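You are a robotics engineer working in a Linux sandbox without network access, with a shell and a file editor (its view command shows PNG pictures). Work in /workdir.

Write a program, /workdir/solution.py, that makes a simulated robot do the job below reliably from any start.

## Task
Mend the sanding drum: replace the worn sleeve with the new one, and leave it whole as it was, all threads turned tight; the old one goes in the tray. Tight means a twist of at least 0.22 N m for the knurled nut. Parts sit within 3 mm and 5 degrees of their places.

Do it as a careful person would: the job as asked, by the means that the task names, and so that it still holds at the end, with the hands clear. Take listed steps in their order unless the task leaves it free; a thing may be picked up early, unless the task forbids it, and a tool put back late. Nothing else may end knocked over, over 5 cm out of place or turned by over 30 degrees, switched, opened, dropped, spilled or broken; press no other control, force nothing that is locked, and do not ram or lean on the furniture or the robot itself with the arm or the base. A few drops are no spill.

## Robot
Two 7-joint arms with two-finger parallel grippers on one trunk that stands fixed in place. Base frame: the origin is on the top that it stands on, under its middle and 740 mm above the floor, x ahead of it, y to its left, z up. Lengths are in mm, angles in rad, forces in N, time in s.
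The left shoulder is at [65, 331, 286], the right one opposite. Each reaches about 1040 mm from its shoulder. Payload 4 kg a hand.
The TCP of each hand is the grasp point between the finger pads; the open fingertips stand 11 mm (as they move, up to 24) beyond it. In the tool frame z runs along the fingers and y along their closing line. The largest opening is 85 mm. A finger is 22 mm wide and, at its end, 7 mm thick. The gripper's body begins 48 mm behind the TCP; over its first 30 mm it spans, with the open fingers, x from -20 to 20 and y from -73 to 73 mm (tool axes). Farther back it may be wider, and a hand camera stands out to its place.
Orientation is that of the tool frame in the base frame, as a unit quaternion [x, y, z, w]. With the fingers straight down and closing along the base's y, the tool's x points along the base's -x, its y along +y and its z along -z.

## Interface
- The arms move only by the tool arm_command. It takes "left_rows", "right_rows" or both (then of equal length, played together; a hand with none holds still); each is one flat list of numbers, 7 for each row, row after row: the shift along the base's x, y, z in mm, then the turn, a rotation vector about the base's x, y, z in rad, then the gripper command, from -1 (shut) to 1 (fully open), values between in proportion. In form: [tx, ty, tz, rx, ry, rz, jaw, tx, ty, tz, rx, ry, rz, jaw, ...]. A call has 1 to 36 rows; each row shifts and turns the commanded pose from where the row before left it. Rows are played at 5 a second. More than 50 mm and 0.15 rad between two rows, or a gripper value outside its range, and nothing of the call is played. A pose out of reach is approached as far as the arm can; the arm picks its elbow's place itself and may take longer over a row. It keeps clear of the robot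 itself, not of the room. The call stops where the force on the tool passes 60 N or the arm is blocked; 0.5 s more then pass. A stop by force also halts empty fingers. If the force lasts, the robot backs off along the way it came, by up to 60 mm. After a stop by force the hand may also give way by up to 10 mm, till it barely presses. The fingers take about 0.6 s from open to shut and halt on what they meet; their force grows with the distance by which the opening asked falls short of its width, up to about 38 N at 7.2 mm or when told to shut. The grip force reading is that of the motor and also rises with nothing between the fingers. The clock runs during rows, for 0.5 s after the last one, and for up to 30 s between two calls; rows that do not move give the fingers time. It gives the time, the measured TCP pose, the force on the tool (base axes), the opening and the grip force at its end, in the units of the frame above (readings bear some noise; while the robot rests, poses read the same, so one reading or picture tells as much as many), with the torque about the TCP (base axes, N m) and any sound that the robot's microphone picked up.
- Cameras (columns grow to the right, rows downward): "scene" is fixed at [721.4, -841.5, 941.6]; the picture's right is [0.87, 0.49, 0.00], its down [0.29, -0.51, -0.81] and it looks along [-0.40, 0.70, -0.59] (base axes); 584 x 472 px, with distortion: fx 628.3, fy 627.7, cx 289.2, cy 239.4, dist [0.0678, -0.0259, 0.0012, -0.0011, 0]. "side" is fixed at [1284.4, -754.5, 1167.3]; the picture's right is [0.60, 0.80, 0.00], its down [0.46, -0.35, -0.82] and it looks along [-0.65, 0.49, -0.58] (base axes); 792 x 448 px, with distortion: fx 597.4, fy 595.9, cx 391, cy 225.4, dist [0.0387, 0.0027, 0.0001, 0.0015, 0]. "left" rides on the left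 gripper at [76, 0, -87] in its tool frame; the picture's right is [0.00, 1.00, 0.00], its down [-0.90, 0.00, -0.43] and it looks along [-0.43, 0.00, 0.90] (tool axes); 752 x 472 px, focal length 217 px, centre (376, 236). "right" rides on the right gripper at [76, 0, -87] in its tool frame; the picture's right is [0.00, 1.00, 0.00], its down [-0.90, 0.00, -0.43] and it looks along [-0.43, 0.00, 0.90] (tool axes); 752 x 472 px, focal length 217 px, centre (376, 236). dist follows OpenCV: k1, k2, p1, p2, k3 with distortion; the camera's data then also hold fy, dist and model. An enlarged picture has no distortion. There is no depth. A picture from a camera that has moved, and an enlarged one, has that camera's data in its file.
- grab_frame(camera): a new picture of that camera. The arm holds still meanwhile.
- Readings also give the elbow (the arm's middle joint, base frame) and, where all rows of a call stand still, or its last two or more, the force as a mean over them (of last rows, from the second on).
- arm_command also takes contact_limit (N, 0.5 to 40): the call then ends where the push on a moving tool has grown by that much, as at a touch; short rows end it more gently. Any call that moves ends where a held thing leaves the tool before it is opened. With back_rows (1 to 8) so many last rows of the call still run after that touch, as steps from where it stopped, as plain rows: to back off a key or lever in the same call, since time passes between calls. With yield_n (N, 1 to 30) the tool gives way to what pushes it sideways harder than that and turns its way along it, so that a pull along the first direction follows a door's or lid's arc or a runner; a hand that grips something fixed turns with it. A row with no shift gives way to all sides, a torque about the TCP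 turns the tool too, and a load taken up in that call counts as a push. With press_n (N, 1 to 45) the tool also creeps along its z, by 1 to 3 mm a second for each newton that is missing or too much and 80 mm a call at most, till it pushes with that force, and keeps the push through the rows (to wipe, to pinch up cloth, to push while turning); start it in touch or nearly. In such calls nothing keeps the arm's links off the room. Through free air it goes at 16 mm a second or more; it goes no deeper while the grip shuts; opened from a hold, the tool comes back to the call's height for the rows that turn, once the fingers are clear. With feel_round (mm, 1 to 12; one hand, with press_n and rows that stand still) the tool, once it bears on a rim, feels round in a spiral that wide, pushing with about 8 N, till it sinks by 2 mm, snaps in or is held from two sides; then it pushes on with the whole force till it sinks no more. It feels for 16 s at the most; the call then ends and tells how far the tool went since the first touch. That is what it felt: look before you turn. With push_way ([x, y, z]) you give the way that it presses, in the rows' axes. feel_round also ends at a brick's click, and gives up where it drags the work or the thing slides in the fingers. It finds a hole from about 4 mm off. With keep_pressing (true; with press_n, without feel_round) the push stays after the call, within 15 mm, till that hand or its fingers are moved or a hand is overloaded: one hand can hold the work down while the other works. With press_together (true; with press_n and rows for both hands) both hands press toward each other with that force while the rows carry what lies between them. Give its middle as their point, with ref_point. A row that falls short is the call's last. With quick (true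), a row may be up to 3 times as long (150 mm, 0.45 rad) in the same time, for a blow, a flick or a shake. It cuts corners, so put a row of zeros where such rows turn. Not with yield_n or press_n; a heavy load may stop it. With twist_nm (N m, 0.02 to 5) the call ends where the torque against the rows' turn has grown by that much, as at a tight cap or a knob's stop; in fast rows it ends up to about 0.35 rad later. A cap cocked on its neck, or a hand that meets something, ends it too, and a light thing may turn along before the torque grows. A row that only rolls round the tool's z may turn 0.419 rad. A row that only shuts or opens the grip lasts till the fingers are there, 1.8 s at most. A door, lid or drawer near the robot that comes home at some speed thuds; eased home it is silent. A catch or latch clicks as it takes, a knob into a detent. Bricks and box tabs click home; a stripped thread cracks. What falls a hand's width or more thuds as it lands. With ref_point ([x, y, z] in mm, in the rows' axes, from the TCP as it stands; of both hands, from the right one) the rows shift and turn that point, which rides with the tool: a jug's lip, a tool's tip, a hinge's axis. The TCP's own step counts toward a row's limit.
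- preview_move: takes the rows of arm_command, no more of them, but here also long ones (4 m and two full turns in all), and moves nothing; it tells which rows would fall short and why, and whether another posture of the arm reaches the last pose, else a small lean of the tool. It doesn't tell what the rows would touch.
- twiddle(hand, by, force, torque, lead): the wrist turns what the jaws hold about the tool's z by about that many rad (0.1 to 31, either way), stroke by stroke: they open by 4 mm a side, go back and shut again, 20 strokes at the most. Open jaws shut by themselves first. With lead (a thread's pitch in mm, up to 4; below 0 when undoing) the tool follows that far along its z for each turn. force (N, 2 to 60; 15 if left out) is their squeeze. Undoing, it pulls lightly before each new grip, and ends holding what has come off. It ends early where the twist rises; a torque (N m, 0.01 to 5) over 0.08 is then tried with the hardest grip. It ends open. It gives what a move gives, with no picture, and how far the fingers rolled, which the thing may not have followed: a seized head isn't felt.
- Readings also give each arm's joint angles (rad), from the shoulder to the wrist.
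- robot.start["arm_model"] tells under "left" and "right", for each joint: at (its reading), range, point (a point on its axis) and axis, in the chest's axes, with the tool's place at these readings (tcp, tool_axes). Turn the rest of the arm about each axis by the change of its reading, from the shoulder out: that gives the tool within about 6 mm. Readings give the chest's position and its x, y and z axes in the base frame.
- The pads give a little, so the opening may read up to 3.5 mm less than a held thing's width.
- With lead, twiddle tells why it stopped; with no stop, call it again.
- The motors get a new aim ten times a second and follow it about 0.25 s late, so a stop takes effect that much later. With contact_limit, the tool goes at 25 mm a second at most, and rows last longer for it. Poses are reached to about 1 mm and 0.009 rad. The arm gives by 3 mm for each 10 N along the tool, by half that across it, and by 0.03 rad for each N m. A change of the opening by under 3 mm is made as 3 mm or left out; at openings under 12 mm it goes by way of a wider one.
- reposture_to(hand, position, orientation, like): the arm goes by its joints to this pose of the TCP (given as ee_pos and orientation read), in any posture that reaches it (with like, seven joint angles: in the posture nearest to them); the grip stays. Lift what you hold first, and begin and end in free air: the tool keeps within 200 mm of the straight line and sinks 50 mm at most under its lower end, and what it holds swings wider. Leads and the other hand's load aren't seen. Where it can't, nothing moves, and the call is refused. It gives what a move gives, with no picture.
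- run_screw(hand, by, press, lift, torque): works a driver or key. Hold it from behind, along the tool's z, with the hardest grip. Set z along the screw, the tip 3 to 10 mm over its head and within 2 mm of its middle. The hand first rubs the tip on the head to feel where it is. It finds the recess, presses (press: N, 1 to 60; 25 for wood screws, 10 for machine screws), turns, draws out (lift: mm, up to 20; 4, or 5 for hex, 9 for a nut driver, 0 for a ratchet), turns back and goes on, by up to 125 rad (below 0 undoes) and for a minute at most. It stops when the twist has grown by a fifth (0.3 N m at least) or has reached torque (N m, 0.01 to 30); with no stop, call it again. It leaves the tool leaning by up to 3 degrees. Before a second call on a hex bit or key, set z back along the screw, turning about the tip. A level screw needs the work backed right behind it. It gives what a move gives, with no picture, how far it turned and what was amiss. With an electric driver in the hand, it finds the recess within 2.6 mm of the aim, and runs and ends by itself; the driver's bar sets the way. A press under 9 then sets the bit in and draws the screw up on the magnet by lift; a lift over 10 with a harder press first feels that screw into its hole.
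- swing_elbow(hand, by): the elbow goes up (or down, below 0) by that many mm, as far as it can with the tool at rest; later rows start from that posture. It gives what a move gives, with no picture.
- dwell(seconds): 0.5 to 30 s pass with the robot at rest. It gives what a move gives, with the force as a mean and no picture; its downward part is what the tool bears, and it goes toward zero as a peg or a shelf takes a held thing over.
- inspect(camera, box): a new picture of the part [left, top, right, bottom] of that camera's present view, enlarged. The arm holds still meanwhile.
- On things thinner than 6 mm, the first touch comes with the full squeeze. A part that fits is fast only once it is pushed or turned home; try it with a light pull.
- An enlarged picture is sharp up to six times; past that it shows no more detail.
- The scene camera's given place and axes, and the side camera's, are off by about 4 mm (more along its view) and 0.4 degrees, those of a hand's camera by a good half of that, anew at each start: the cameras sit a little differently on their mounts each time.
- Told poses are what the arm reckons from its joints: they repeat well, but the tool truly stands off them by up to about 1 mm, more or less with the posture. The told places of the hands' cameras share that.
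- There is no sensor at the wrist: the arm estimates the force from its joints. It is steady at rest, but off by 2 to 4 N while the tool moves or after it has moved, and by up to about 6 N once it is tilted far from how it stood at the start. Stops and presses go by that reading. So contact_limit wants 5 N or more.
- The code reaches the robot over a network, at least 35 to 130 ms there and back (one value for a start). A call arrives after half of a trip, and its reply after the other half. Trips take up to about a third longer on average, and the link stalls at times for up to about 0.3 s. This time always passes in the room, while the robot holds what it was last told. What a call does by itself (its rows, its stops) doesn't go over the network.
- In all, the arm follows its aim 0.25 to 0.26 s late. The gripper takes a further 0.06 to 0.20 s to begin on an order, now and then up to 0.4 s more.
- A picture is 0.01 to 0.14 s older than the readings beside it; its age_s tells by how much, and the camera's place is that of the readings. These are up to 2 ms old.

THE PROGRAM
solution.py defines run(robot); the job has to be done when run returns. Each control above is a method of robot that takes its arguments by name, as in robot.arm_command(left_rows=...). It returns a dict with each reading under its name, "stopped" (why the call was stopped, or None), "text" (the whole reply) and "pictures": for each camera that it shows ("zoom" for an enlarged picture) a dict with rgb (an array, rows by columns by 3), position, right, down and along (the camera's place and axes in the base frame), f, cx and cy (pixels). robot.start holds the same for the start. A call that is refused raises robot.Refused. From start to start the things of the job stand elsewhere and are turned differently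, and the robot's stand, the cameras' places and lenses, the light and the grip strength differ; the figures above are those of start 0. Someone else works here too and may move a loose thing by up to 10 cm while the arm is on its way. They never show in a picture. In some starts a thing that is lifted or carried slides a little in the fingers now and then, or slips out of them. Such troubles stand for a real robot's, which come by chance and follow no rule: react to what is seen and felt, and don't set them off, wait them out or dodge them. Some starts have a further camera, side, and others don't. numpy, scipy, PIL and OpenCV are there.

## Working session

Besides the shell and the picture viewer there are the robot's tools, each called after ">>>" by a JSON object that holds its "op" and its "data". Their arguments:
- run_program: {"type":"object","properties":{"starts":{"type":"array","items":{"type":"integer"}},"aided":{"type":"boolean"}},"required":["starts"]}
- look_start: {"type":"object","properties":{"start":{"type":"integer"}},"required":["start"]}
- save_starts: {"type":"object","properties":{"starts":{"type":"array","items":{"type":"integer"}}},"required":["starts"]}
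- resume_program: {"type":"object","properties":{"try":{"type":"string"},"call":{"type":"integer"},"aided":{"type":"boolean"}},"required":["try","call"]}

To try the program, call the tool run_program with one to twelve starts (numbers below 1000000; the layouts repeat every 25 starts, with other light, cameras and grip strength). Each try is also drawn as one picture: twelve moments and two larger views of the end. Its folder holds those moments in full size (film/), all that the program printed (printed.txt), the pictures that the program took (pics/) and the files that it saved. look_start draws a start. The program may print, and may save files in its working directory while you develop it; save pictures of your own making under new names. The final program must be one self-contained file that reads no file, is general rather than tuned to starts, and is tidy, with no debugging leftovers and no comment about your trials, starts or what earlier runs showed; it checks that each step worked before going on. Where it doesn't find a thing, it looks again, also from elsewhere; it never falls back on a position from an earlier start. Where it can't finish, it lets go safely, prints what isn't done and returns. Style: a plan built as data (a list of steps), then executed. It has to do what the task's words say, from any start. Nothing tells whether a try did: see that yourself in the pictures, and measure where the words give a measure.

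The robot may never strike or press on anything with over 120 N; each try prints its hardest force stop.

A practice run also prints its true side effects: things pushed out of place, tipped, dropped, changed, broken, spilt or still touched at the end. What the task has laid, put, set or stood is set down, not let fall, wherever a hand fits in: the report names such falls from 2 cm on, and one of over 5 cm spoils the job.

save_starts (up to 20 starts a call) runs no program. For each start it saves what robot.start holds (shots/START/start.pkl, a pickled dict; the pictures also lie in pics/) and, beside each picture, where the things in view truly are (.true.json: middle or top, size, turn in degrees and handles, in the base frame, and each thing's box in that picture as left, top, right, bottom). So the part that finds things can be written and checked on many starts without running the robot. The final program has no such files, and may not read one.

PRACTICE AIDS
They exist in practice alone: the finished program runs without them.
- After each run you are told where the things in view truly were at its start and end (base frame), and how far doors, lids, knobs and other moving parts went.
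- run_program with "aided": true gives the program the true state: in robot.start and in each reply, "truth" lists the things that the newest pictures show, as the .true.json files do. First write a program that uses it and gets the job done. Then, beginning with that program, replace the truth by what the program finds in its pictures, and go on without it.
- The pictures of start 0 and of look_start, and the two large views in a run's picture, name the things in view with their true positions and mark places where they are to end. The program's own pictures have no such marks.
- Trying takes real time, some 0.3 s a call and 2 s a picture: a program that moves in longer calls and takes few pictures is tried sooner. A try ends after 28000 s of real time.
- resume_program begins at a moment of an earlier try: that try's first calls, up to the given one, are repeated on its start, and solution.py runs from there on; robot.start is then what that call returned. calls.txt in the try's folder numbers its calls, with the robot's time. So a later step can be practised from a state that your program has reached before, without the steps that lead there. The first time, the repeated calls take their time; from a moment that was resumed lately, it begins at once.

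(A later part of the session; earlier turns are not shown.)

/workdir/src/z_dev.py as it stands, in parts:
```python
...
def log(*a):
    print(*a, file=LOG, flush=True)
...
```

```bash
cd /workdir; cat > ctx.sh <<'E'
#!/bin/sh
# ctx.sh run nth-setback before after
n=$(grep -n "## Setback" runs/$1/log.txt | sed -n "$2p" | cut -d: -f1)
sed -n "$((n-$3)),$((n+$4))p" runs/$1/log.txt | sed -e 's/arm_com/arm/; s/repostu/rep/; s/ j3=[-0-9.]*//; s/np.float64//g; s/array//g' | cut -c1-${5:-190}
E
chmod +x ctx.sh; echo == 3; ./ctx.sh 021_start3 1 14 10; echo == 10; ./ctx.sh 021_start10 1 10 32;  echo == 11; ./ctx.sh 021_start11 1 12 60 | grep -v "None None"
```

```text
== 3
 123 inspect left 
core 0.1242474 0.2508486
## Done: see that the core has stayed on the shaft.
  > whereabouts new sleeve
  < whereabouts (([ 199.63, -420.44,   37.  ]), ([0., 0., 1.])) cpu 0.0
  > plan_grip new sleeve
  < plan_grip ((4.327437023229358), (19.646597171486896), (-105.0)) cpu 0.1
 124 t=240.8 rep l p=[ 174.8 -212.2  205.1] yaw=-35 tilt=6.6 w=74.5 g=0.1 F=[-2.2, 0.9, 0.5] Tz=0.14  
 125 t=243.6 rep l p=[ 208.1 -309.6  205. ] yaw=-70 tilt=13.2 w=74.5 g=0.1 F=[-0.9, 0.8, -1.6] Tz=0.15  
 126 t=246.3 rep l p=[ 199.4 -420.5  205.1] yaw=-105 tilt=19.8 w=74.5 g=0.0 F=[-1.1, 0.5, -0.5] Tz=0.14  
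 127 grab_frame left 
 128 t=247.8 arm l p=[ 199.4 -420.5  110.9] yaw=-105 tilt=20.0 w=74.5 g=0.2 F=[-0.2, 0.5, -0.5] Tz=0.12  
 129 inspect left [('new sleeve', [175.0, -364.0, 37.0], 0)]
        fit new sleeve: [ 199.63 -420.44   37.  ] d=[0. 0. 0.] tilt=[0. 0.] share=0.00
## Setback while trying to fit the new sleeve: the new sleeve is not where it was expected.
  > recover
 130 t=249.1 arm l p=[ 199.5 -420.3  110.9] yaw=-105 tilt=19.9 w=85.1 g=0.0 F=[-0.3, 0.5, -0.5] Tz=0.11  
 131 t=251.0 arm l p=[ 199.7 -420.9  203.7] yaw=-105 tilt=19.9 w=85.1 g=0.2 F=[-1.0, 0.2, -1.2] Tz=0.21  
  > whereabouts new sleeve
## Setback while trying to fit the new sleeve: the new sleeve was not found.
  > recover
  > whereabouts new sleeve
## Setback while trying to fit the new sleeve: the new sleeve was not found.
  > recover
  > whereabouts new sleeve
== 10
  61 t=136.1 arm l p=[ 100.2 -129.3  180.9] yaw=-57 tilt=0.2 w=50.0 g=0.2 F=[0.7, 0.3, -0.3] Tz=0.02  
  62 inspect left [('knurled nut', [100.0, -130.0, 164.0], 0)]
        fit nut: [ 100.12 -129.47  163.17] d=[-0.06 -0.12 -0.08] tilt=[ 0. -0.] share=0.92
  63 t=138.8 arm l p=[ 100.1 -129.6  181.6] yaw=57 tilt=0.3 w=36.0 g=32.3 F=[-0.9, -2.1, 0.2] Tz=0.05  
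  64 t=140.2 arm l p=[ 100.2 -129.2  188.8] yaw=57 tilt=0.1 w=36.0 g=33.1 F=[0.4, -1.2, -1.9] Tz=-0.03 {'contact_limit': 7} 
  > lift nut
  65 inspect left [('knurled nut', [100.0, -129.0, 171.0], 0)]
        fit nut: [ 100.18 -129.06  170.07] d=[ 0.01  0.16 -1.23] tilt=[0.9 1.6] share=0.95
        fit nut's bore: [ 100.28 -128.93  170.53] d=[0.11 0.13 0.46] tilt=[0.5  0.66] share=1.00
  66 t=141.5 arm l p=[ 100.2 -129.2  234.1] yaw=57 tilt=0.3 w=0.0 g=24.1 F=[0.5, 0.8, -0.3] Tz=-0.09  ['stopped in row 4 (left hand): the held thing left the tool; the commanded pose is now 
## Setback while trying to undo the nut: the left arm stopped: stopped in row 4 (left hand): the held thing left the tool; the commanded pose is now the measured one.
  > recover
  67 t=142.5 arm l p=[ 100.1 -129.2  234.1] yaw=57 tilt=0.3 w=14.0 g=0.0 F=[0.6, 0.6, -0.4] Tz=-0.1  
  > whereabouts nut
  68 t=143.7 arm l p=[ 100.4 -128.6  300.1] yaw=57 tilt=0.4 w=14.0 g=0.1 F=[0.7, -0.3, 0.1] Tz=0.01  
  69 t=146.2 rep l p=[  99.8 -129.5  300.2] yaw=57 tilt=0.2 w=14.0 g=0.1 F=[0.8, -0.5, 0.9] Tz=0.01  
  70 grab_frame left [('knurled nut', [101.0, -127.0, 167.0], 23)]
  71 t=150.8 rep l p=[  99.6 -129.2  299.9] yaw=-17 tilt=0.0 w=14.0 g=0.0 F=[0.9, -0.4, -0.1] Tz=-0.03  
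  72 t=155.2 rep l p=[ 100.1 -129.1  299.7] yaw=-91 tilt=0.2 w=14.0 g=0.0 F=[-0.5, -0.4, -0.2] Tz=0.02  
  73 t=159.7 rep l p=[ 100.  -129.3  300.3] yaw=-165 tilt=0.3 w=14.0 g=0.1 F=[0.4, 0.4, 0.6] Tz=-0.11  
  74 t=164.4 rep l p=[  99.8 -129.4  299.6] yaw=120 tilt=0.1 w=14.0 g=0.0 F=[-2.3, -0.3, 2.3] Tz=-0.03  
  75 grab_frame left 
        spot brass in 2: [ 215.77 -348.02    8.5 ] [0. 0. 1.] score=0.37
        spot brass in 2: [ 309.66 -424.12   18.  ] [0.26 0.96 0.  ] score=0.45
        spot brass in 2: [ 102.08 -126.76  153.5 ] [0. 0. 1.] score=0.88
        spot brass in 2: [ 102.07 -124.73  162.5 ] [0. 0. 1.] score=0.95
        spot brass in 2: [ 101.31 -122.23  171.5 ] [0. 0. 1.] score=0.81
  76 t=169.7 rep l p=[ 100.  -129.6  300.1] yaw=-160 tilt=0.0 w=14.0 g=0.1 F=[-0.7, -1.1, -0.7] Tz=-0.02  
  77 t=174.4 rep l p=[  99.6 -129.4  300. ] yaw=-80 tilt=0.3 w=14.0 g=0.0 F=[0.1, -0.7, 0.5] Tz=-0.03  
  78 t=179.2 rep l p=[ 100.  -129.7  299.7] yaw=-0 tilt=0.4 w=14.0 g=0.2 F=[1.1, -3.0, -0.4] Tz=0.03  
  79 t=180.1 arm l p=[  99.9 -129.4  242.7] yaw=0 tilt=0.1 w=14.0 g=0.0 F=[-0.7, 0.0, -0.1] Tz=0.08  
  80 inspect left 
        fit nut: [ 100.74 -126.51  164.43] d=[0.56 2.83 1.93] tilt=[ 8.76 16.27] share=0.90
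  < whereabouts (([ 100.74, -126.51,  164.43]), ([0.15, 0.28, 0.95])) cpu 0.5
  81 t=181.4 arm l p=[ 100.1 -129.4  242.8] yaw=0 tilt=0.1 w=50.0 g=0.0 F=[-0.7, 0.0, -0.1] Tz=0.06  
  82 t=182.2 rep l p=[ 100.1 -129.4  242.8] yaw=0 tilt=0.1 w=50.0 g=0.1 F=[-0.7, 0.0, -0.1] Tz=0.08  
  83 t=183.0 arm l p=[ 100.  -129.7  214.2] yaw=0 tilt=0.2 w=50.0 g=0.2 F=[-0.3, -2.2, 0.6] Tz=0.05  
  84 inspect left 
        fit nut: [ 100.19 -129.34  166.51] d=[0.01 0.   2.07] tilt=[ 0. -0.] share=0.16
## Setback while trying to undo the nut: the nut is not where it was expected.
  > recover
  85 t=184.1 arm l p=[  99.9 -129.5  214.8] yaw=0 tilt=0.1 w=64.1 g=0.0 F=[-0.2, -2.6, 0.7] Tz=0.01  
  > whereabouts nut
== 11
  > lift nut
  65 inspect right [('knurled nut', [150.0, 179.0, 170.0], 0)]
        fit nut: [150.13 178.16 169.25] d=[-0.41 -2.21 -1.45] tilt=[2.03 1.77] share=0.94
        fit nut's bore: [150.05 178.13 169.41] d=[-0.08 -0.03  0.16] tilt=[1.51 1.48] share=0.99
  66 t=142.8 arm r p=[150.2 178.7 233.7] yaw=57 tilt=0.1 w=35.7 g=35.8 F=[0.2, -1.3, -2.3] Tz=-0.07  
  < lift (([-0. , -0. , 17.5]), ([0., 0.]), 'bias', ([-2.15,  0.  ,  1.28,  0.04,  0.  ,  0.  ])) cpu 0.0
## Done: undo the nut.
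  > free_place nut
  < free_place [220.  320.    8.5] cpu 0.1
  67 t=143.7 arm r p=[150.4 178.8 244.8] yaw=57 tilt=0.1 w=35.7 g=35.5 F=[0.5, 0.3, -3.5] Tz=-0.07  
  68 t=145.6 rep r p=[184.8 249.8 244.6] yaw=59 tilt=0.1 w=35.7 g=35.9 F=[0.9, -1.2, -4.4] Tz=0.06  
  69 t=146.9 rep r p=[191.6 264.9 247.3] yaw=59 tilt=0.3 w=0.0 g=26.1 F=[1.6, -0.4, -1.4] Tz=-0.17  ['heard: thud', 'stopped (right hand): the held thing left the tool; the commanded pose is
## Setback while trying to set the nut aside: the right arm stopped: stopped (right hand): the held thing left the tool; the commanded pose is now the measured one.
  > recover
  70 t=148.0 arm r p=[191.6 264.9 248.3] yaw=59 tilt=0.1 w=14.1 g=0.0 F=[0.4, -0.6, -1.8] Tz=-0.1  ['heard: thud, thud']
  > whereabouts nut
  71 t=149.0 arm r p=[191.6 265.1 300.3] yaw=59 tilt=0.1 w=14.1 g=0.0 F=[0.7, -1.1, -0.6] Tz=-0.21  
  72 t=149.8 rep r p=[191.6 265.1 300.4] yaw=59 tilt=0.1 w=14.1 g=0.1 F=[0.7, -1.4, 0.1] Tz=-0.18  
  73 grab_frame right [('knurled nut', [2331.0, -64.0, -722.0], 90)]
  74 t=153.8 rep r p=[191.7 264.8 299.9] yaw=122 tilt=0.3 w=14.1 g=0.1 F=[1.0, 1.0, -0.9] Tz=-0.1  
  75 grab_frame right [('knurled nut', [4486.0, -1845.0, -722.0], 90)]
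        spot brass in 2: [-48.44 175.66   8.5 ] [0. 0. 1.] score=0.45
        spot brass in 2: [-53.39 173.4   18.  ] [0.9  0.44 0.  ] score=0.42
  76 t=158.0 rep r p=[191.8 265.2 300.1] yaw=59 tilt=0.1 w=14.1 g=0.1 F=[-0.4, 0.2, -1.5] Tz=-0.01  
  77 t=161.9 rep r p=[191.3 265.2 299.8] yaw=-4 tilt=0.1 w=14.1 g=0.0 F=[-0.3, 0.0, -0.7] Tz=-0.08  
  78 grab_frame right [('knurled nut', [6357.0, -3460.0, -731.0], 0)]
        spot brass in 3: [-48.44 175.66   8.5 ] [0. 0. 1.] score=0.45
        spot brass in 3: [-53.39 173.4   18.  ] [0.9  0.44 0.  ] score=0.42
  79 t=163.1 arm r p=[191.6 264.8 359.6] yaw=-4 tilt=0.2 w=14.1 g=0.1 F=[0.3, 0.1, -0.1] Tz=-0.24  
  80 t=164.4 rep r p=[230.  229.8 359.6] yaw=-0 tilt=0.1 w=14.1 g=0.1 F=[0.1, 2.8, -0.9] Tz=-0.16  
  81 grab_frame right 
  82 grab_frame scene 
  83 grab_frame side 
        spot brass in 6: [-48.44 175.66   8.5 ] [0. 0. 1.] score=0.45
        spot brass in 6: [-53.39 173.4   18.  ] [0.9  0.44 0.  ] score=0.42
  84 t=167.4 rep r p=[189.6 110.2 360.2] yaw=-0 tilt=0.3 w=14.1 g=0.1 F=[1.3, 0.7, -1.3] Tz=-0.03  
  85 grab_frame right 
        spot brass in 7: [-48.44 175.66   8.5 ] [0. 0. 1.] score=0.45
        spot brass in 7: [-53.39 173.4   18.  ] [0.9  0.44 0.  ] score=0.42
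  86 t=168.8 arm r p=[189.8 109.5 399.8] yaw=-0 tilt=0.3 w=14.1 g=0.1 F=[0.8, -0.4, -2.4] Tz=-0.19  
  87 t=173.9 rep r p=[150.1  59.9 400. ] yaw=91 tilt=0.2 w=14.1 g=0.0 F=[0.2, -0.1, -1.9] Tz=-0.03  
  88 grab_frame right 
        spot brass in 8: [-48.44 175.66   8.5 ] [0. 0. 1.] score=0.45
        spot brass in 8: [-53.39 173.4   18.  ] [0.9  0.44 0.  ] score=0.42
  89 t=177.0 rep r p=[240.   59.8 400.1] yaw=46 tilt=0.3 w=14.1 g=0.0 F=[0.2, -0.3, -1.6] Tz=-0.03  
  90 t=179.6 rep r p=[331.   60.1 399.8] yaw=-0 tilt=0.0 w=14.1 g=0.0 F=[-0.1, 0.4, -0.2] Tz=-0.03  
  91 t=180.3 arm r p=[330.1  59.7 380.3] yaw=-0 tilt=0.0 w=14.1 g=0.1 F=[0.7, -0.3, -2.1] Tz=-0.03  
  92 grab_frame right 
        spot brass in 9: [-48.44 175.66   8.5 ] [0. 0. 1.] score=0.45
        spot brass in 9: [-53.39 173.4   18.  ] [0.9  0.44 0.  ] score=0.42
  93 t=182.6 rep r p=[183.9  88.2 380.2] yaw=0 tilt=0.1 w=14.1 g=0.0 F=[1.5, 1.1, -0.8] Tz=-0.11  
  94 t=184.4 rep r p=[169.8 -60.3 380. ] yaw=-0 tilt=0.1 w=14.1 g=0.2 F=[1.5, 1.3, -1.4] Tz=-0.17  
  95 t=185.2 arm r p=[170.6 -60.5 359.7] yaw=-0 tilt=0.1 w=14.1 g=0.0 F=[-0.3, 0.1, -1.0] Tz=0.06  
  96 grab_frame right 
        spot brass in 10: [-48.44 175.66   8.5 ] [0. 0. 1.] score=0.45
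```

```bash
cd /workdir && ls && wc -l src/* && cat build.sh && cat src/a_head.py
```

```text
__pycache__
build.sh
ctx.sh
dv.py
e1.py
geo.py
m0.py
mont.py
pics
runs
sheet.py
shots
solution.py
src
src_v1
start0
stats.py
t1.py
t_bench.py
t_coarse.py
t_fine.py
t_fine2.py
tab.py
v
xlib.py
   91 src/a_head.py
  253 src/b_see.py
  196 src/c_move.py
   93 src/d_room.py
  640 src/e_job.py
   79 src/z_dev.py
 1352 total
#!/bin/sh
cd /workdir
cat src/[a-e]_*.py > solution.py
[ "$1" = final ] || cat src/z_dev.py >> solution.py
python -m py_compile solution.py && wc -l solution.py
"""Replace the worn sleeve of a sanding drum.

One hand does the work while the other arm stands upright out of its way.
Things are found by their colour in wide pictures and measured by fitting
their outline in enlarged ones.  Units are mm, rad and N, in the base frame.
"""
import itertools
import math
from collections import namedtuple

import cv2
import numpy as np
from scipy.optimize import minimize
from scipy.spatial.transform import Rotation

UP = np.array([0.0, 0.0, 1.0])

# A round part.  profile: (radius, height above its middle) of the rims that make its outline;
# seat: the height of its middle on the drum; grip: from its middle up to the TCP;
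# opening and squeeze: the openings asked for to go round it and to hold it.  A sleeve is
# held lightly, since it would go oval in a hard grip and pinch the loose rubber core.
Part = namedtuple("Part", "name colour radius height profile seat grip opening squeeze")
NUT = Part("nut", "brass", 18, 17, ((17.7, 7.6), (17.1, 8.5)), 153.5, 17.5, 50, 0)
NUT_BORE = NUT._replace(name="nut's bore", profile=((6.33, 8.5),))
RING = Part("ring", "blue", 29, 12, ((29, -6), (29, 5), (28, 6)), 139, 17, 74, 0)
WORN = Part("worn sleeve", "tan", 26, 74, ((25.6, -37), (25.6, 37)), 95, 29, 74, 48.5)
NEW = WORN._replace(name="new sleeve", colour="red")

FLANGE_TOP = 58.0
CORE_TOP = 133.0
STUD_TOP = 163.0
THREAD_START = 164.0  # the nut's middle where its thread first takes
PITCH = 1.75
STROKE = 2.0  # rad that the nut is turned between two grips
LEAD = PITCH * STROKE / math.tau
LIGHT_SQUEEZE = 32.5  # an opening at which the fingers slip on the nut before it is tight
TIGHT = 0.40  # N m: well over the 0.22 asked for, to cover the error of the arm's estimate

TRAY_SIZE = np.array([150.0, 130.0, 40.0])
TRAY_FLOOR = 4.0

# Bounds of hue (degrees) and saturation, once a camera's colour cast is taken out.
COLOURS = {
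    "blue": ((208, 240), (0.45, 1.1)),
    "brass": ((30, 62), (0.33, 1.1)),
    "yellow": ((38, 58), (0.50, 1.1)),
    "red": ((-10, 19), (0.38, 1.1)),
    "tan": ((21, 42), (0.22, 0.74)),
    "bench": ((200, 228), (0.14, 0.40)),
}

Pose = namedtuple("Pose", "centre axis")  # of a thing, in the base frame or in the tool's
Tool = namedtuple("Tool", "point frame")  # the TCP, and the tool's axes as columns


class Setback(Exception):
    """Something didn't work; a fresh look and another attempt may mend it."""


def unit(vector):
    return np.asarray(vector, float) / np.linalg.norm(vector)


def heading(angle):
    return np.array([math.cos(angle), math.sin(angle), 0.0])


def wrap(angle):
    return (angle + math.pi) % math.tau - math.pi


def turn(rotation_vector):
    return Rotation.from_rotvec(rotation_vector).as_matrix()


def angle_between(a, b):
    return math.acos(np.clip(unit(a) @ unit(b), -1, 1))


def align(a, b):
    """The least rotation that takes the direction a to b."""
    normal = np.cross(a, b)
    return turn(normal / max(np.linalg.norm(normal), 1e-9) * angle_between(a, b))


def flat_distance(a, b):
    return math.hypot(a[0] - b[0], a[1] - b[1])


def upright(place, z):
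    return Pose(np.array([place[0], place[1], z], float), UP)
```

```bash
cd /workdir && cat src/b_see.py
```

```text
# ---------------------------------------------------------------- seeing

def colour_cast(rgb):
    """The tint that a camera gives to grey things."""
    hsv = cv2.cvtColor(rgb, cv2.COLOR_RGB2HSV)
    grey = rgb[(hsv[..., 1] < 55) & (hsv[..., 2] > 30)].astype(float)
    if len(grey) < 500:
        return np.ones(3)
    return np.median(grey / grey.mean(1, keepdims=True), 0)


def likeness(rgb, colour):
    """From 0 to 1: how well each pixel has the named colour."""
    (hue_low, hue_high), (sat_low, sat_high) = COLOURS[colour]
    hue, sat, value = cv2.split(cv2.cvtColor(rgb, cv2.COLOR_RGB2HSV))
    hue = (hue + 60) % 360 - 60
    if colour == "brass":  # glare bleaches the metal
        glare = rgb[..., :2].min(-1) > 0.88
        hue, sat = np.where(glare, 45, hue), np.where(glare, 0.6, sat)
    margins = [(hue - hue_low) / 8, (hue_high - hue) / 8, (sat - sat_low) / 0.16,
               (sat_high - sat) / 0.16, (value - 0.08) / 0.06]
    return np.clip(np.min(margins, 0) + 0.5, 0, 1).astype(np.float32)


class View:
    """A picture together with its camera."""

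    def __init__(self, picture, cast, shift=0.0):
        self.position = np.array(picture["position"], float) + shift
        self.axes = np.array([picture[key] for key in ("right", "down", "along")], float)
        self.focal = np.array([picture["f"], picture.get("fy", picture["f"])], float)
        self.middle = np.array([picture["cx"], picture["cy"]], float)
        self.dist = picture.get("dist")
        self.rgb = cv2.GaussianBlur((picture["rgb"] / (255 * cast)).astype(np.float32), (0, 0), 0.7)
        self.size = np.array(self.rgb.shape[1::-1])
        self._patches = {}

    def _distort(self, xy):
        if self.dist is None:
            return xy
        k1, k2, p1, p2, k3 = self.dist
        x, y = xy[..., 0], xy[..., 1]
        r2 = np.minimum(x * x + y * y, 1.0)
        gain = 1 + r2 * (k1 + r2 * (k2 + r2 * k3))
        return np.stack([x * gain + 2 * p1 * x * y + p2 * (r2 + 2 * x * x),
                         y * gain + 2 * p2 * x * y + p1 * (r2 + 2 * y * y)], -1)

    def depth(self, points):
        return (points - self.position) @ self.axes[2]

    def project(self, points):
        local = (points - self.position) @ self.axes.T
        return self.middle + self.focal * self._distort(local[..., :2] / np.maximum(local[..., 2:], 1))

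    def shows(self, points):
        pixels = self.project(points)
        return (self.depth(points) > 20) & np.all((pixels > 1) & (pixels < self.size - 2), -1)

    def on_plane(self, pixel, z):
        """Where the ray through a pixel meets the level z, or None."""
        seen = (np.asarray(pixel) - self.middle) / self.focal
        ray = np.append(2 * seen - self._distort(seen), 1) @ self.axes
        if ray[2] > -0.1 or self.position[2] < z + 20:
            return None
        return self.position + ray * (z - self.position[2]) / ray[2]

    def sample(self, pixels):
        return cv2.remap(self.rgb, pixels.astype(np.float32), None, cv2.INTER_LINEAR,
                         borderMode=cv2.BORDER_REPLICATE)

    def patches(self, colour):
        """The convex outlines of all patches of a colour."""
        if colour not in self._patches:
            mask = likeness(self.rgb, colour) > 0.5
            found = outlines(mask)
            if colour == "red":  # from above, a sleeve is mostly its brown inside
                found += outlines(mask | (likeness(self.rgb, "tan") > 0.3), mask)
            self._patches[colour] = found
        return self._patches[colour]


def outlines(mask, seed=None):
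    """Convex outlines of the regions of a mask; with seed, of those that hold enough of it."""
    mask = cv2.morphologyEx(mask.astype(np.uint8), cv2.MORPH_CLOSE, np.ones((3, 3), np.uint8))
    count, labels, stats, _ = cv2.connectedComponentsWithStats(mask)
    found = []
    for label in sorted(range(1, count), key=lambda k: -stats[k, 4])[:40]:
        x, y, w, h, area = stats[label]
        region = labels[y:y + h, x:x + w] == label
        if area < 15 or min(w, h) < 4:
            continue
        if seed is None or seed[y:y + h, x:x + w][region].mean() > 0.12:
            found.append(hull(np.argwhere(region)[:, ::-1] + (x, y)))
    return [shape for shape in found if cv2.contourArea(shape) > 10]


def hull(pixels):
    return cv2.convexHull(np.asarray(pixels, np.float32))[:, 0]


def centroid(shape):
    moments = cv2.moments(shape)
    return np.array([moments["m10"], moments["m01"]]) / max(moments["m00"], 1e-6)


def rims(part, pose, count=16):
    """Points on the rims of a round part."""
    across = unit(np.cross(pose.axis, [1, 0, 0] if abs(pose.axis[0]) < 0.7 else [0, 1, 0]))
    angles = np.linspace(0, math.tau, count, endpoint=False)
    circle = np.outer(np.cos(angles), across) + np.outer(np.sin(angles), np.cross(pose.axis, across))
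    return np.vstack([pose.centre + r * circle + h * pose.axis for r, h in part.profile])


def tray_corners(pose):
    """The tray's eight corners; its pose's axis is its long side."""
    frame = np.array([pose.axis, np.cross(UP, pose.axis), UP])
    signs = np.array([(a, b, c) for c in (-1, 1) for a, b in ((-1, -1), (1, -1), (1, 1), (-1, 1))])
    return pose.centre + (signs * TRAY_SIZE / 2) @ frame


def overlap(view, colour, points):
    """From 0 to 1: how well the outline of these points matches a patch of the colour."""
    if view.shows(points).mean() < 0.5 or view.depth(points).min() < 20:
        return 0.0
    shape = hull(view.project(points))
    area, best = cv2.contourArea(shape), 0.0
    for patch in view.patches(colour):
        patch_area = cv2.contourArea(patch)
        if 0.2 * area < patch_area < 5 * area:
            common = min(cv2.intersectConvexConvex(shape, patch)[0], area, patch_area)
            best = max(best, common / (area + patch_area - common))
    return best


def vacated(view, colour, points):
    """Whether the bare bench shows where a thing with this outline should be."""
    middle = points.mean(0)
    inside = np.vstack([middle + share * (points - middle) for share in (0.4, 0.8)])
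    bare = view.shows(inside) & (likeness(view.sample(view.project(inside)[None]), "bench")[0] > 0.5)
    return bare.mean() > 0.2 and overlap(view, colour, points) < 0.72


def guesses(view, colour, points_of, z, axes):
    """For each patch of the colour, the pose at height z that would look most like it."""
    for patch in view.patches(colour):
        middle = view.on_plane(centroid(patch), z)
        if middle is None or flat_distance(middle, (0, 0)) > 1000:
            continue
        options = []
        for axis in axes:
            points = points_of(Pose(middle, axis))
            drawn = view.on_plane(centroid(hull(view.project(points))), z)
            if drawn is not None:
                pose = Pose(2 * middle - drawn, axis)
                options.append((overlap(view, colour, points_of(pose)), pose))
        if options:
            score, pose = max(options, key=lambda option: option[0])
            if score > 0.4:
                yield pose


def spot(views, features, z, axes=(UP,), accept=None):
    """The pose at height z that the views agree on best, and how well (0 to 1).

    features are pairs of a colour and a function from a pose to the points of that colour.
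    The score is that of the second best view, which a drawing of the thing can't satisfy.
    """
    def scores(pose):
        shapes = [(colour, points_of(pose)) for colour, points_of in features]
        return sorted((np.mean([overlap(view, *shape) for shape in shapes]) for view in views),
                      reverse=True)

    def moved(pose, x):
        return Pose(pose.centre + [x[0], x[1], 0], turn(UP * x[2] / 50) @ pose.axis)

    poses = [pose for view in views for pose in guesses(view, *features[0], z, axes)
             if accept is None or accept(pose)]
    if not poses:
        return None, 0.0
    best = max(poses, key=lambda pose: np.sum(np.square(scores(pose)[:3])) + scores(pose)[:2][-1])
    fit = minimize(lambda x: -np.sum(np.square(scores(moved(best, x)))), np.zeros(3),
                   method="Nelder-Mead",
                   options={"initial_simplex": np.vstack([np.zeros(3), 4 * np.eye(3)]), "maxfev": 60})
    best = moved(best, fit.x)
    return best, scores(best)[:2][-1]


def silhouette(view, part, pose, count=96):
    """Points spread along a part's outline as the view has it, and the outward normals there."""
    points = rims(part, pose, 72)
    pixels = view.project(points)
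    order = cv2.convexHull(pixels.astype(np.float32), returnPoints=False)[:, 0]
    order = np.append(order, order[0])
    way = np.append(0, np.cumsum(np.linalg.norm(np.diff(pixels[order], axis=0), axis=1)))
    stops = np.linspace(0, way[-1], count, endpoint=False)
    points = np.column_stack([np.interp(stops, way, points[order, k]) for k in range(3)])
    pixels = view.project(points)
    tangents = np.roll(pixels, -1, 0) - np.roll(pixels, 1, 0)
    normals = tangents[:, ::-1] * [1, -1] / np.linalg.norm(tangents, axis=1, keepdims=True)
    outward = np.sign(np.sum(normals * (pixels - pixels.mean(0))))
    return points, normals * (-outward if part is NUT_BORE else outward)


def edge_gaps(view, colour, pixels, normals, reach):
    """How far along each normal the colour ends (pixels), and whether it does."""
    steps = np.arange(-int(reach) - 4, int(reach) + 5)
    strip = view.sample(pixels[:, None] + steps[:, None] * normals[:, None])
    like = likeness(strip, colour)
    if colour == "brass":  # only the bright top counts; the side mirrors what is around
        like *= strip[..., 0]
        like /= max(np.median(like.max(1)), 0.1)
    inside = (like[:, :-8] + like[:, 1:-7] + like[:, 2:-6]) / 3
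    outside = (like[:, 6:-2] + like[:, 7:-1] + like[:, 8:]) / 3
    drop = np.clip(inside - outside, 0, 1)
    contrast = np.linalg.norm(strip[:, 5:-3] - strip[:, 3:-5], axis=2)
    strength = drop * np.sqrt(contrast)
    rows, best = np.arange(len(pixels)), np.clip(strength.argmax(1), 1, strength.shape[1] - 2)
    before, peak, after = (strength[rows, best + k] for k in (-1, 0, 1))
    between = np.clip((after - before) / np.maximum(2 * (2 * peak - before - after), 1e-6), -0.5, 0.5)
    return steps[4:-4][best] + between, drop[rows, best] > 0.25


def fit_outline(view, part, pose, slack, tilt_slack=0.0, reach=8.0):
    """Shift and tilt a part till its outline lies on the picture's edges.

    slack is how far the pose may be off along x, y and z.  Gives the pose, and the share
    of the outline that was found.
    """
    start, change = pose, np.zeros(6)
    stiffness = np.diag(1 / np.square(np.maximum([*slack, *[tilt_slack] * 3], 1e-5)))
    share = 0.0
    for span in (reach, reach, reach * 0.7, reach / 2, reach / 3, 1.5, 1.0, 0.8):
        if view.depth(rims(part, pose)).min() < 20:
            return start, 0.0
        points, normals = silhouette(view, part, pose)
        pixels = view.project(points)
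        scale = view.focal[0] / view.depth(points)
        gaps, found = edge_gaps(view, part.colour, pixels, normals, max(3, span * scale.mean()))
        gaps, found = gaps / scale, found & view.shows(points)
        share = np.mean(found & (np.abs(gaps) < 0.6))
        pulls = np.column_stack([np.sum((view.project(points + 0.01 * e) - pixels) * normals, 1)
                                 for e in np.eye(3)]) / (0.01 * scale[:, None])
        slopes = np.hstack([pulls, np.cross(points - pose.centre, pulls)])
        step = np.zeros(6)
        for _ in range(5):
            weights = found / (1 + np.square((gaps - slopes @ step) / (span / 3))) ** 2
            weighted = slopes.T * weights / max(0.5, span / 3) ** 2
            step = np.linalg.solve(weighted @ slopes + stiffness, weighted @ gaps - stiffness @ change)
        change += step
        pose = Pose(start.centre + change[:3], turn(change[3:]) @ start.axis)
    return pose, share
```

```bash
cd /workdir && cat src/c_move.py src/d_room.py
```

```text
# ---------------------------------------------------------------- moving

UPPER_ARM, FOREARM, WRIST_TO_TCP = 420.8, 314.4, 309.5
FINGERS_DOWN = np.diag([1.0, -1.0, -1.0])

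Posture = namedtuple("Posture", "joints elbow wrist")


def looking_down(point, yaw):
    """The fingers straight down, the hand's camera on the side that yaw points to."""
    return Tool(np.array(point, float), turn(UP * yaw) @ FINGERS_DOWN)


def shifted(tool, shift):
    return Tool(tool.point + shift, tool.frame)


def at_height(tool, z):
    return shifted(tool, UP * (z - tool.point[2]))


def yaw_of(tool):
    return math.atan2(tool.frame[0, 1], -tool.frame[1, 1])


def way_between(start, goal):
    """The shift and the turn from one tool pose to another, as six numbers."""
    return np.append(goal.point - start.point, Rotation.from_matrix(goal.frame @ start.frame.T).as_rotvec())


def planned_hold(part, lean=0.0):
    """A part's pose in the tool frame when the wrist leans this far toward the camera."""
    axis = (turn([0, lean, 0]) @ FINGERS_DOWN).T @ UP
    return Pose(-part.grip * axis, axis)


def held_pose(tool, hold):
    return Pose(tool.point + tool.frame @ hold.centre, tool.frame @ hold.axis)


def hold_of(tool, pose):
    return Pose((pose.centre - tool.point) @ tool.frame, pose.axis @ tool.frame)


def tool_for(hold, pose, yaw):
    """The tool pose that has a part so held at this pose, turned by yaw about the part's axis."""
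    frame = align(UP, pose.axis) @ turn(UP * yaw) @ align(FINGERS_DOWN @ hold.axis, UP) @ FINGERS_DOWN
    return Tool(pose.centre - frame @ hold.centre, frame)


class Hand:
    """One arm with its gripper and its camera."""

    def __init__(self, robot, name, readings):
        self.robot, self.name, self.readings = robot, name, readings
        self.sign = 1 if name == "right" else -1
        base = robot.start["arm_model"][name]["point"][0]
        self.shoulder = np.array([base[0], base[1], 0.0]) + robot.start["chest position"]
        self.aim = self.tool  # the commanded pose, from which the next rows start
        self.opening = 85.0
        picture = robot.start["pictures"][name]
        mount = {key: picture[key] @ self.aim.frame for key in ("right", "down", "along")}
        mount["position"] = (picture["position"] - self.aim.point) @ self.aim.frame
        self.cast = colour_cast(picture["rgb"])
        self.camera = View({**picture, **mount}, self.cast)  # in the tool frame
        self.camera_shift = np.zeros(3)

    def read(self, what):
        return np.array(self.readings[f"{self.name}_{what}"], float)

    @property
    def tool(self):
        return Tool(self.read("ee_pos"), Rotation.from_quat(self.read("orientation")).as_matrix())

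    def call(self, control, **arguments):
        try:
            reply = getattr(self.robot, control)(**arguments)
        except self.robot.Refused as refusal:
            raise Setback(f"{control} was refused: {refusal}") from refusal
        self.readings.update(reply)
        return reply

    def posture(self, tool):
        """The posture with the elbow on top that reaches a tool pose, or None."""
        wrist = tool.point - WRIST_TO_TCP * tool.frame[:, 2]
        span = wrist - self.shoulder
        length = np.linalg.norm(span)
        if not 256 < length < 722 or math.hypot(*span[:2]) < 120:
            return None
        swing = math.atan2(span[1], span[0])
        bend = math.acos((length ** 2 - UPPER_ARM ** 2 - FOREARM ** 2) / (2 * UPPER_ARM * FOREARM))
        tip = math.acos(span[2] / length) - math.atan2(FOREARM * math.sin(bend),
                                                       UPPER_ARM + FOREARM * math.cos(bend))
        local = (turn(UP * swing) @ turn([0, tip + bend, 0])).T @ tool.frame
        twist, nod = math.atan2(local[1, 2], local[0, 2]), math.acos(np.clip(local[2, 2], -1, 1))
        roll = wrap(math.pi - math.atan2(local[2, 1], -local[2, 0]))
        if abs(swing) > 2.9 or abs(twist) > 1.6 or not 0.15 < nod < 1.95 or abs(roll) > 2.9:
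            return None
        joints = [self.sign * swing, tip, 0.0, bend, -self.sign * twist, nod, self.sign * roll]
        elbow = self.shoulder + UPPER_ARM * (math.sin(tip) * heading(swing) + math.cos(tip) * UP)
        return Posture(joints, elbow, wrist)

    def play(self, steps, opening=None, **options):
        """Set the opening, then play rows of a shift and a turn.  Gives whether a touch ended them."""
        if opening is not None:
            self.opening, steps = opening, [np.zeros(6), *steps]
        rows = [float(value) for step in steps for value in (*step, self.opening / 42.5 - 1)]
        stopped = self.call("arm_command", **{f"{self.name}_rows": rows}, **options)["stopped"]
        for step in steps:
            self.aim = Tool(self.aim.point + step[:3], turn(step[3:]) @ self.aim.frame)
        if stopped or "press_n" in options:
            self.aim = self.tool
        if stopped and ("left the tool" in stopped or not options):
            raise Setback(f"the {self.name} arm stopped: {stopped}")
        return bool(stopped)

    def set_opening(self, opening):
        if opening != self.opening:
            self.play([], opening)

    def glide(self, goal, step=25.0, **options):
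        """Go to a tool pose in a straight line."""
        way = way_between(self.aim, goal)
        count = math.ceil(max(np.linalg.norm(way[:3]) / step, np.linalg.norm(way[3:]) / 0.14, 0.1))
        count = min(count, 35)
        stopped = self.play([way / count] * count, **options)
        if not stopped and np.linalg.norm(self.tool.point - goal.point) > 8:
            raise Setback(f"the {self.name} arm fell short of its aim")
        return stopped

    def feel_to(self, z, limit=7.0, step=4.0):
        """Go straight up or down to a height, unless something resists first.  Gives whether it did."""
        start = self.aim
        stopped = self.glide(at_height(start, z), step, contact_limit=limit)
        if stopped:
            self.aim = at_height(start, self.tool.point[2])
        return stopped

    def rise_to(self, z, step=30.0):
        if self.aim.point[2] < z - 2:
            self.glide(at_height(self.aim, z), step)

    def swivel(self, goal, opening):
        """Set the opening, then roll about the vertical to a tool pose that is otherwise close by."""
        angle = wrap(yaw_of(goal) - yaw_of(self.aim))
        count = math.ceil(abs(angle) / 0.401)
        rolled = Tool(self.aim.point, turn(UP * angle) @ self.aim.frame)
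        rolls = [np.append(np.zeros(3), UP * angle / count) for _ in range(count)]
        self.play([*rolls, way_between(rolled, goal)], opening)

    def twiddle(self, torque):
        """Turn clockwise by a stroke.  Gives whether the twist rose to the torque."""
        reply = self.call("twiddle", hand=self.name, by=STROKE, force=20, torque=torque, lead=PITCH)
        self.aim, self.opening = self.tool, float(self.read("width"))
        return "rose to the torque" in reply["text"]

    def repose(self, goal, joints):
        """Go to a tool pose by the joints, into the posture nearest to the given one."""
        reply = self.call("reposture_to", hand=self.name, position=goal.point.tolist(),
                          orientation=Rotation.from_matrix(goal.frame).as_quat().tolist(),
                          like=[float(angle) for angle in joints])
        self.aim = self.tool if reply["stopped"] else goal
        if reply["stopped"]:
            raise Setback(f"the {self.name} arm stopped: {reply['stopped']}")

    def stand_by(self, work):
        """Stand the arm upright, leaning away from the work."""
        swing = math.atan2(work[1] - self.shoulder[1], work[0] - self.shoulder[0])
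        joints = [self.sign * swing, -0.3, 0.0, 0.4, 0.0, 1.6, self.read("joint angles")[6]]
        model = self.robot.start["arm_model"][self.name]
        frame, shift = np.eye(3), np.zeros(3)
        for at, point, axis, angle in zip(model["at"], model["point"], model["axis"], joints):
            joint = turn(unit(axis) * (angle - at))
            shift = shift + frame @ (point - joint @ point)
            frame = frame @ joint
        point = frame @ model["tcp"] + shift + self.robot.start["chest position"]
        self.repose(Tool(point, frame @ np.array(model["tool_axes"]).T), joints)

    def view(self, picture):
        return View(picture, self.cast, self.tool.frame @ self.camera_shift)

    def look(self):
        return self.view(self.call("grab_frame", camera=self.name)["pictures"][self.name])

    def look_closely(self, part, pose, border=16):
        """An enlarged view of a part's place."""
        points = rims(part, hold_of(self.tool, pose))
        pixels = self.camera.project(points)
        margin = border * self.camera.focal[0] / max(self.camera.depth(points).mean(), 50)
        box = np.clip([pixels.min(0) - margin, pixels.max(0) + margin], 0, self.camera.size)
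        if np.min(box[1] - box[0]) < 10:
            raise Setback(f"the {part.name} is out of sight")
        reply = self.call("inspect", camera=self.name, box=[int(v) for v in box.ravel()])
        return self.view(reply["pictures"]["zoom"])


# ---------------------------------------------------------------- the room to move in

# The robot's own mast, as capsules: two ends and a radius.
MAST = [((0, 0, 0), (0, 0, 25), 52), ((-100, 15, 88), (55, 15, 88), 19),
        ((-100, -15, 88), (55, -15, 88), 19), ((0, 0, 100), (-155, 0, 735), 19)]

CELL = 10.0
GRID_CORNER = np.array([-500.0, -900.0])
GRID = np.stack(np.meshgrid(np.arange(135) * CELL + GRID_CORNER[0],
                            np.arange(181) * CELL + GRID_CORNER[1], [0.0], indexing="ij"), -1)[:, :, 0]


def hand_spheres(opening):
    """The gripper, its cameras and the wrist as spheres in the tool frame: x, y, z, radius."""
    half = opening / 2
    finger = [(0, half + 4, 8, 11), (0, half + 8, -12, 14), (0, half + 12, -35, 17),
              (0, half + 8, -58, 22), (50, 24, -155, 28)]
    middle = [(0, 0, -72, 25), (82, 0, -92, 25), (50, 0, -105, 16), (-32, 0, -125, 32)]
    middle += [(0, 0, z, 46) for z in (-115, -160, -210, -260, -310)]
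    return np.array(middle + finger + [(x, -y, z, r) for x, y, z, r in finger], float)


def capsule_gaps(spheres, capsules):
    """For each sphere, the gap to the nearest capsule."""
    starts, ends, radii = (np.array(column, float) for column in zip(*capsules))
    spans = ends - starts
    offsets = spheres[:, None, :3] - starts
    along = np.clip(np.sum(offsets * spans, -1) / np.maximum(np.sum(spans * spans, -1), 1e-9), 0, 1)
    gaps = np.linalg.norm(offsets - along[..., None] * spans, axis=-1) - radii
    return gaps.min(1) - spheres[:, 3]


def distance_from(mask):
    """For each cell of the grid, how far the nearest cell of the mask is."""
    return cv2.distanceTransform((~mask).astype(np.uint8), cv2.DIST_L2, 5) * CELL


def at_cells(layer, points):
    cells = np.round((np.asarray(points)[..., :2] - GRID_CORNER) / CELL).astype(int)
    cells = np.clip(cells, 0, np.array(layer.shape) - 1)
    return layer[cells[..., 0], cells[..., 1]]


class Bench:
    """Where the bench top is bare, and where something unknown stands on it or beyond it."""

    def __init__(self, views, drum, known):
        """known: capsules of the things whose places are known."""
        from_drum = np.linalg.norm(GRID[..., :2] - drum[:2], axis=-1)
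        votes = np.zeros(GRID.shape[:2])
        for view in views:
            shown = view.shows(GRID)
            rgb = cv2.medianBlur(view.sample(view.project(GRID)), 3) + 0.01
            tone = np.log(rgb[..., [2, 1]] / rgb[..., :1])
            light = np.log(rgb.sum(-1))
            near = shown & (from_drum > 80) & (from_drum < 220) & (tone[..., 0] > 0.15)
            if near.sum() > 30:
                own_tone, own_light = np.median(tone[near], 0), np.median(light[near])
                votes += (shown & (np.linalg.norm(tone - own_tone, axis=-1) < 0.45 * np.linalg.norm(own_tone))
                          & (np.abs(light - own_light + 0.15) < 0.65))
        bare = cv2.morphologyEx((votes >= 2).astype(np.uint8), cv2.MORPH_OPEN, np.ones((3, 3), np.uint8))
        count, labels = cv2.connectedComponents(bare)
        bare = np.isin(labels, [k for k in range(1, count) if np.sum((labels == k) & (from_drum < 200)) > 30])
        if bare.sum() < 100:
            raise Setback("the bench top was not recognised")
        top = np.zeros(bare.shape, np.uint8)
        cv2.fillConvexPoly(top, cv2.convexHull(np.argwhere(bare)[:, ::-1].astype(np.int32)), 1)
        feet = np.column_stack([GRID.reshape(-1, 3) + 20 * UP, np.zeros(bare.size)])
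        explained = capsule_gaps(feet, known).reshape(bare.shape) < 45
        unknown = ((top > 0) & (votes < 1) & ~explained).astype(np.uint8)
        unknown = cv2.morphologyEx(unknown, cv2.MORPH_OPEN, np.ones((7, 7), np.uint8)) > 0
        self.top = top > 0
        self.bare_around = distance_from(~bare)
        self.to_edge = distance_from(~self.top)
        self.to_unknown = distance_from(unknown) - distance_from(~unknown)
        self.to_walls = 90 + self.to_edge - distance_from(self.top)

    def is_open(self, point):
        """Whether a point is over the bench, and not within some unknown thing."""
        return at_cells(self.to_unknown, point) > -15 and at_cells(self.to_walls, point) > 30

    def gaps(self, spheres):
        """For each sphere, the gap to unknown things, which are taken to be steep and 280 mm high."""
        beside = at_cells(self.to_unknown, spheres) + 0.15 * spheres[:, 2]
        gaps = np.minimum(np.maximum(beside, spheres[:, 2] - 280), at_cells(self.to_walls, spheres))
        return gaps - spheres[:, 3]


def crowding(gap):
    """The cost of passing something with this gap."""
    return (max(0.0, 35 - gap) / 12) ** 2 + 2 * max(0.0, 6 - gap)
```

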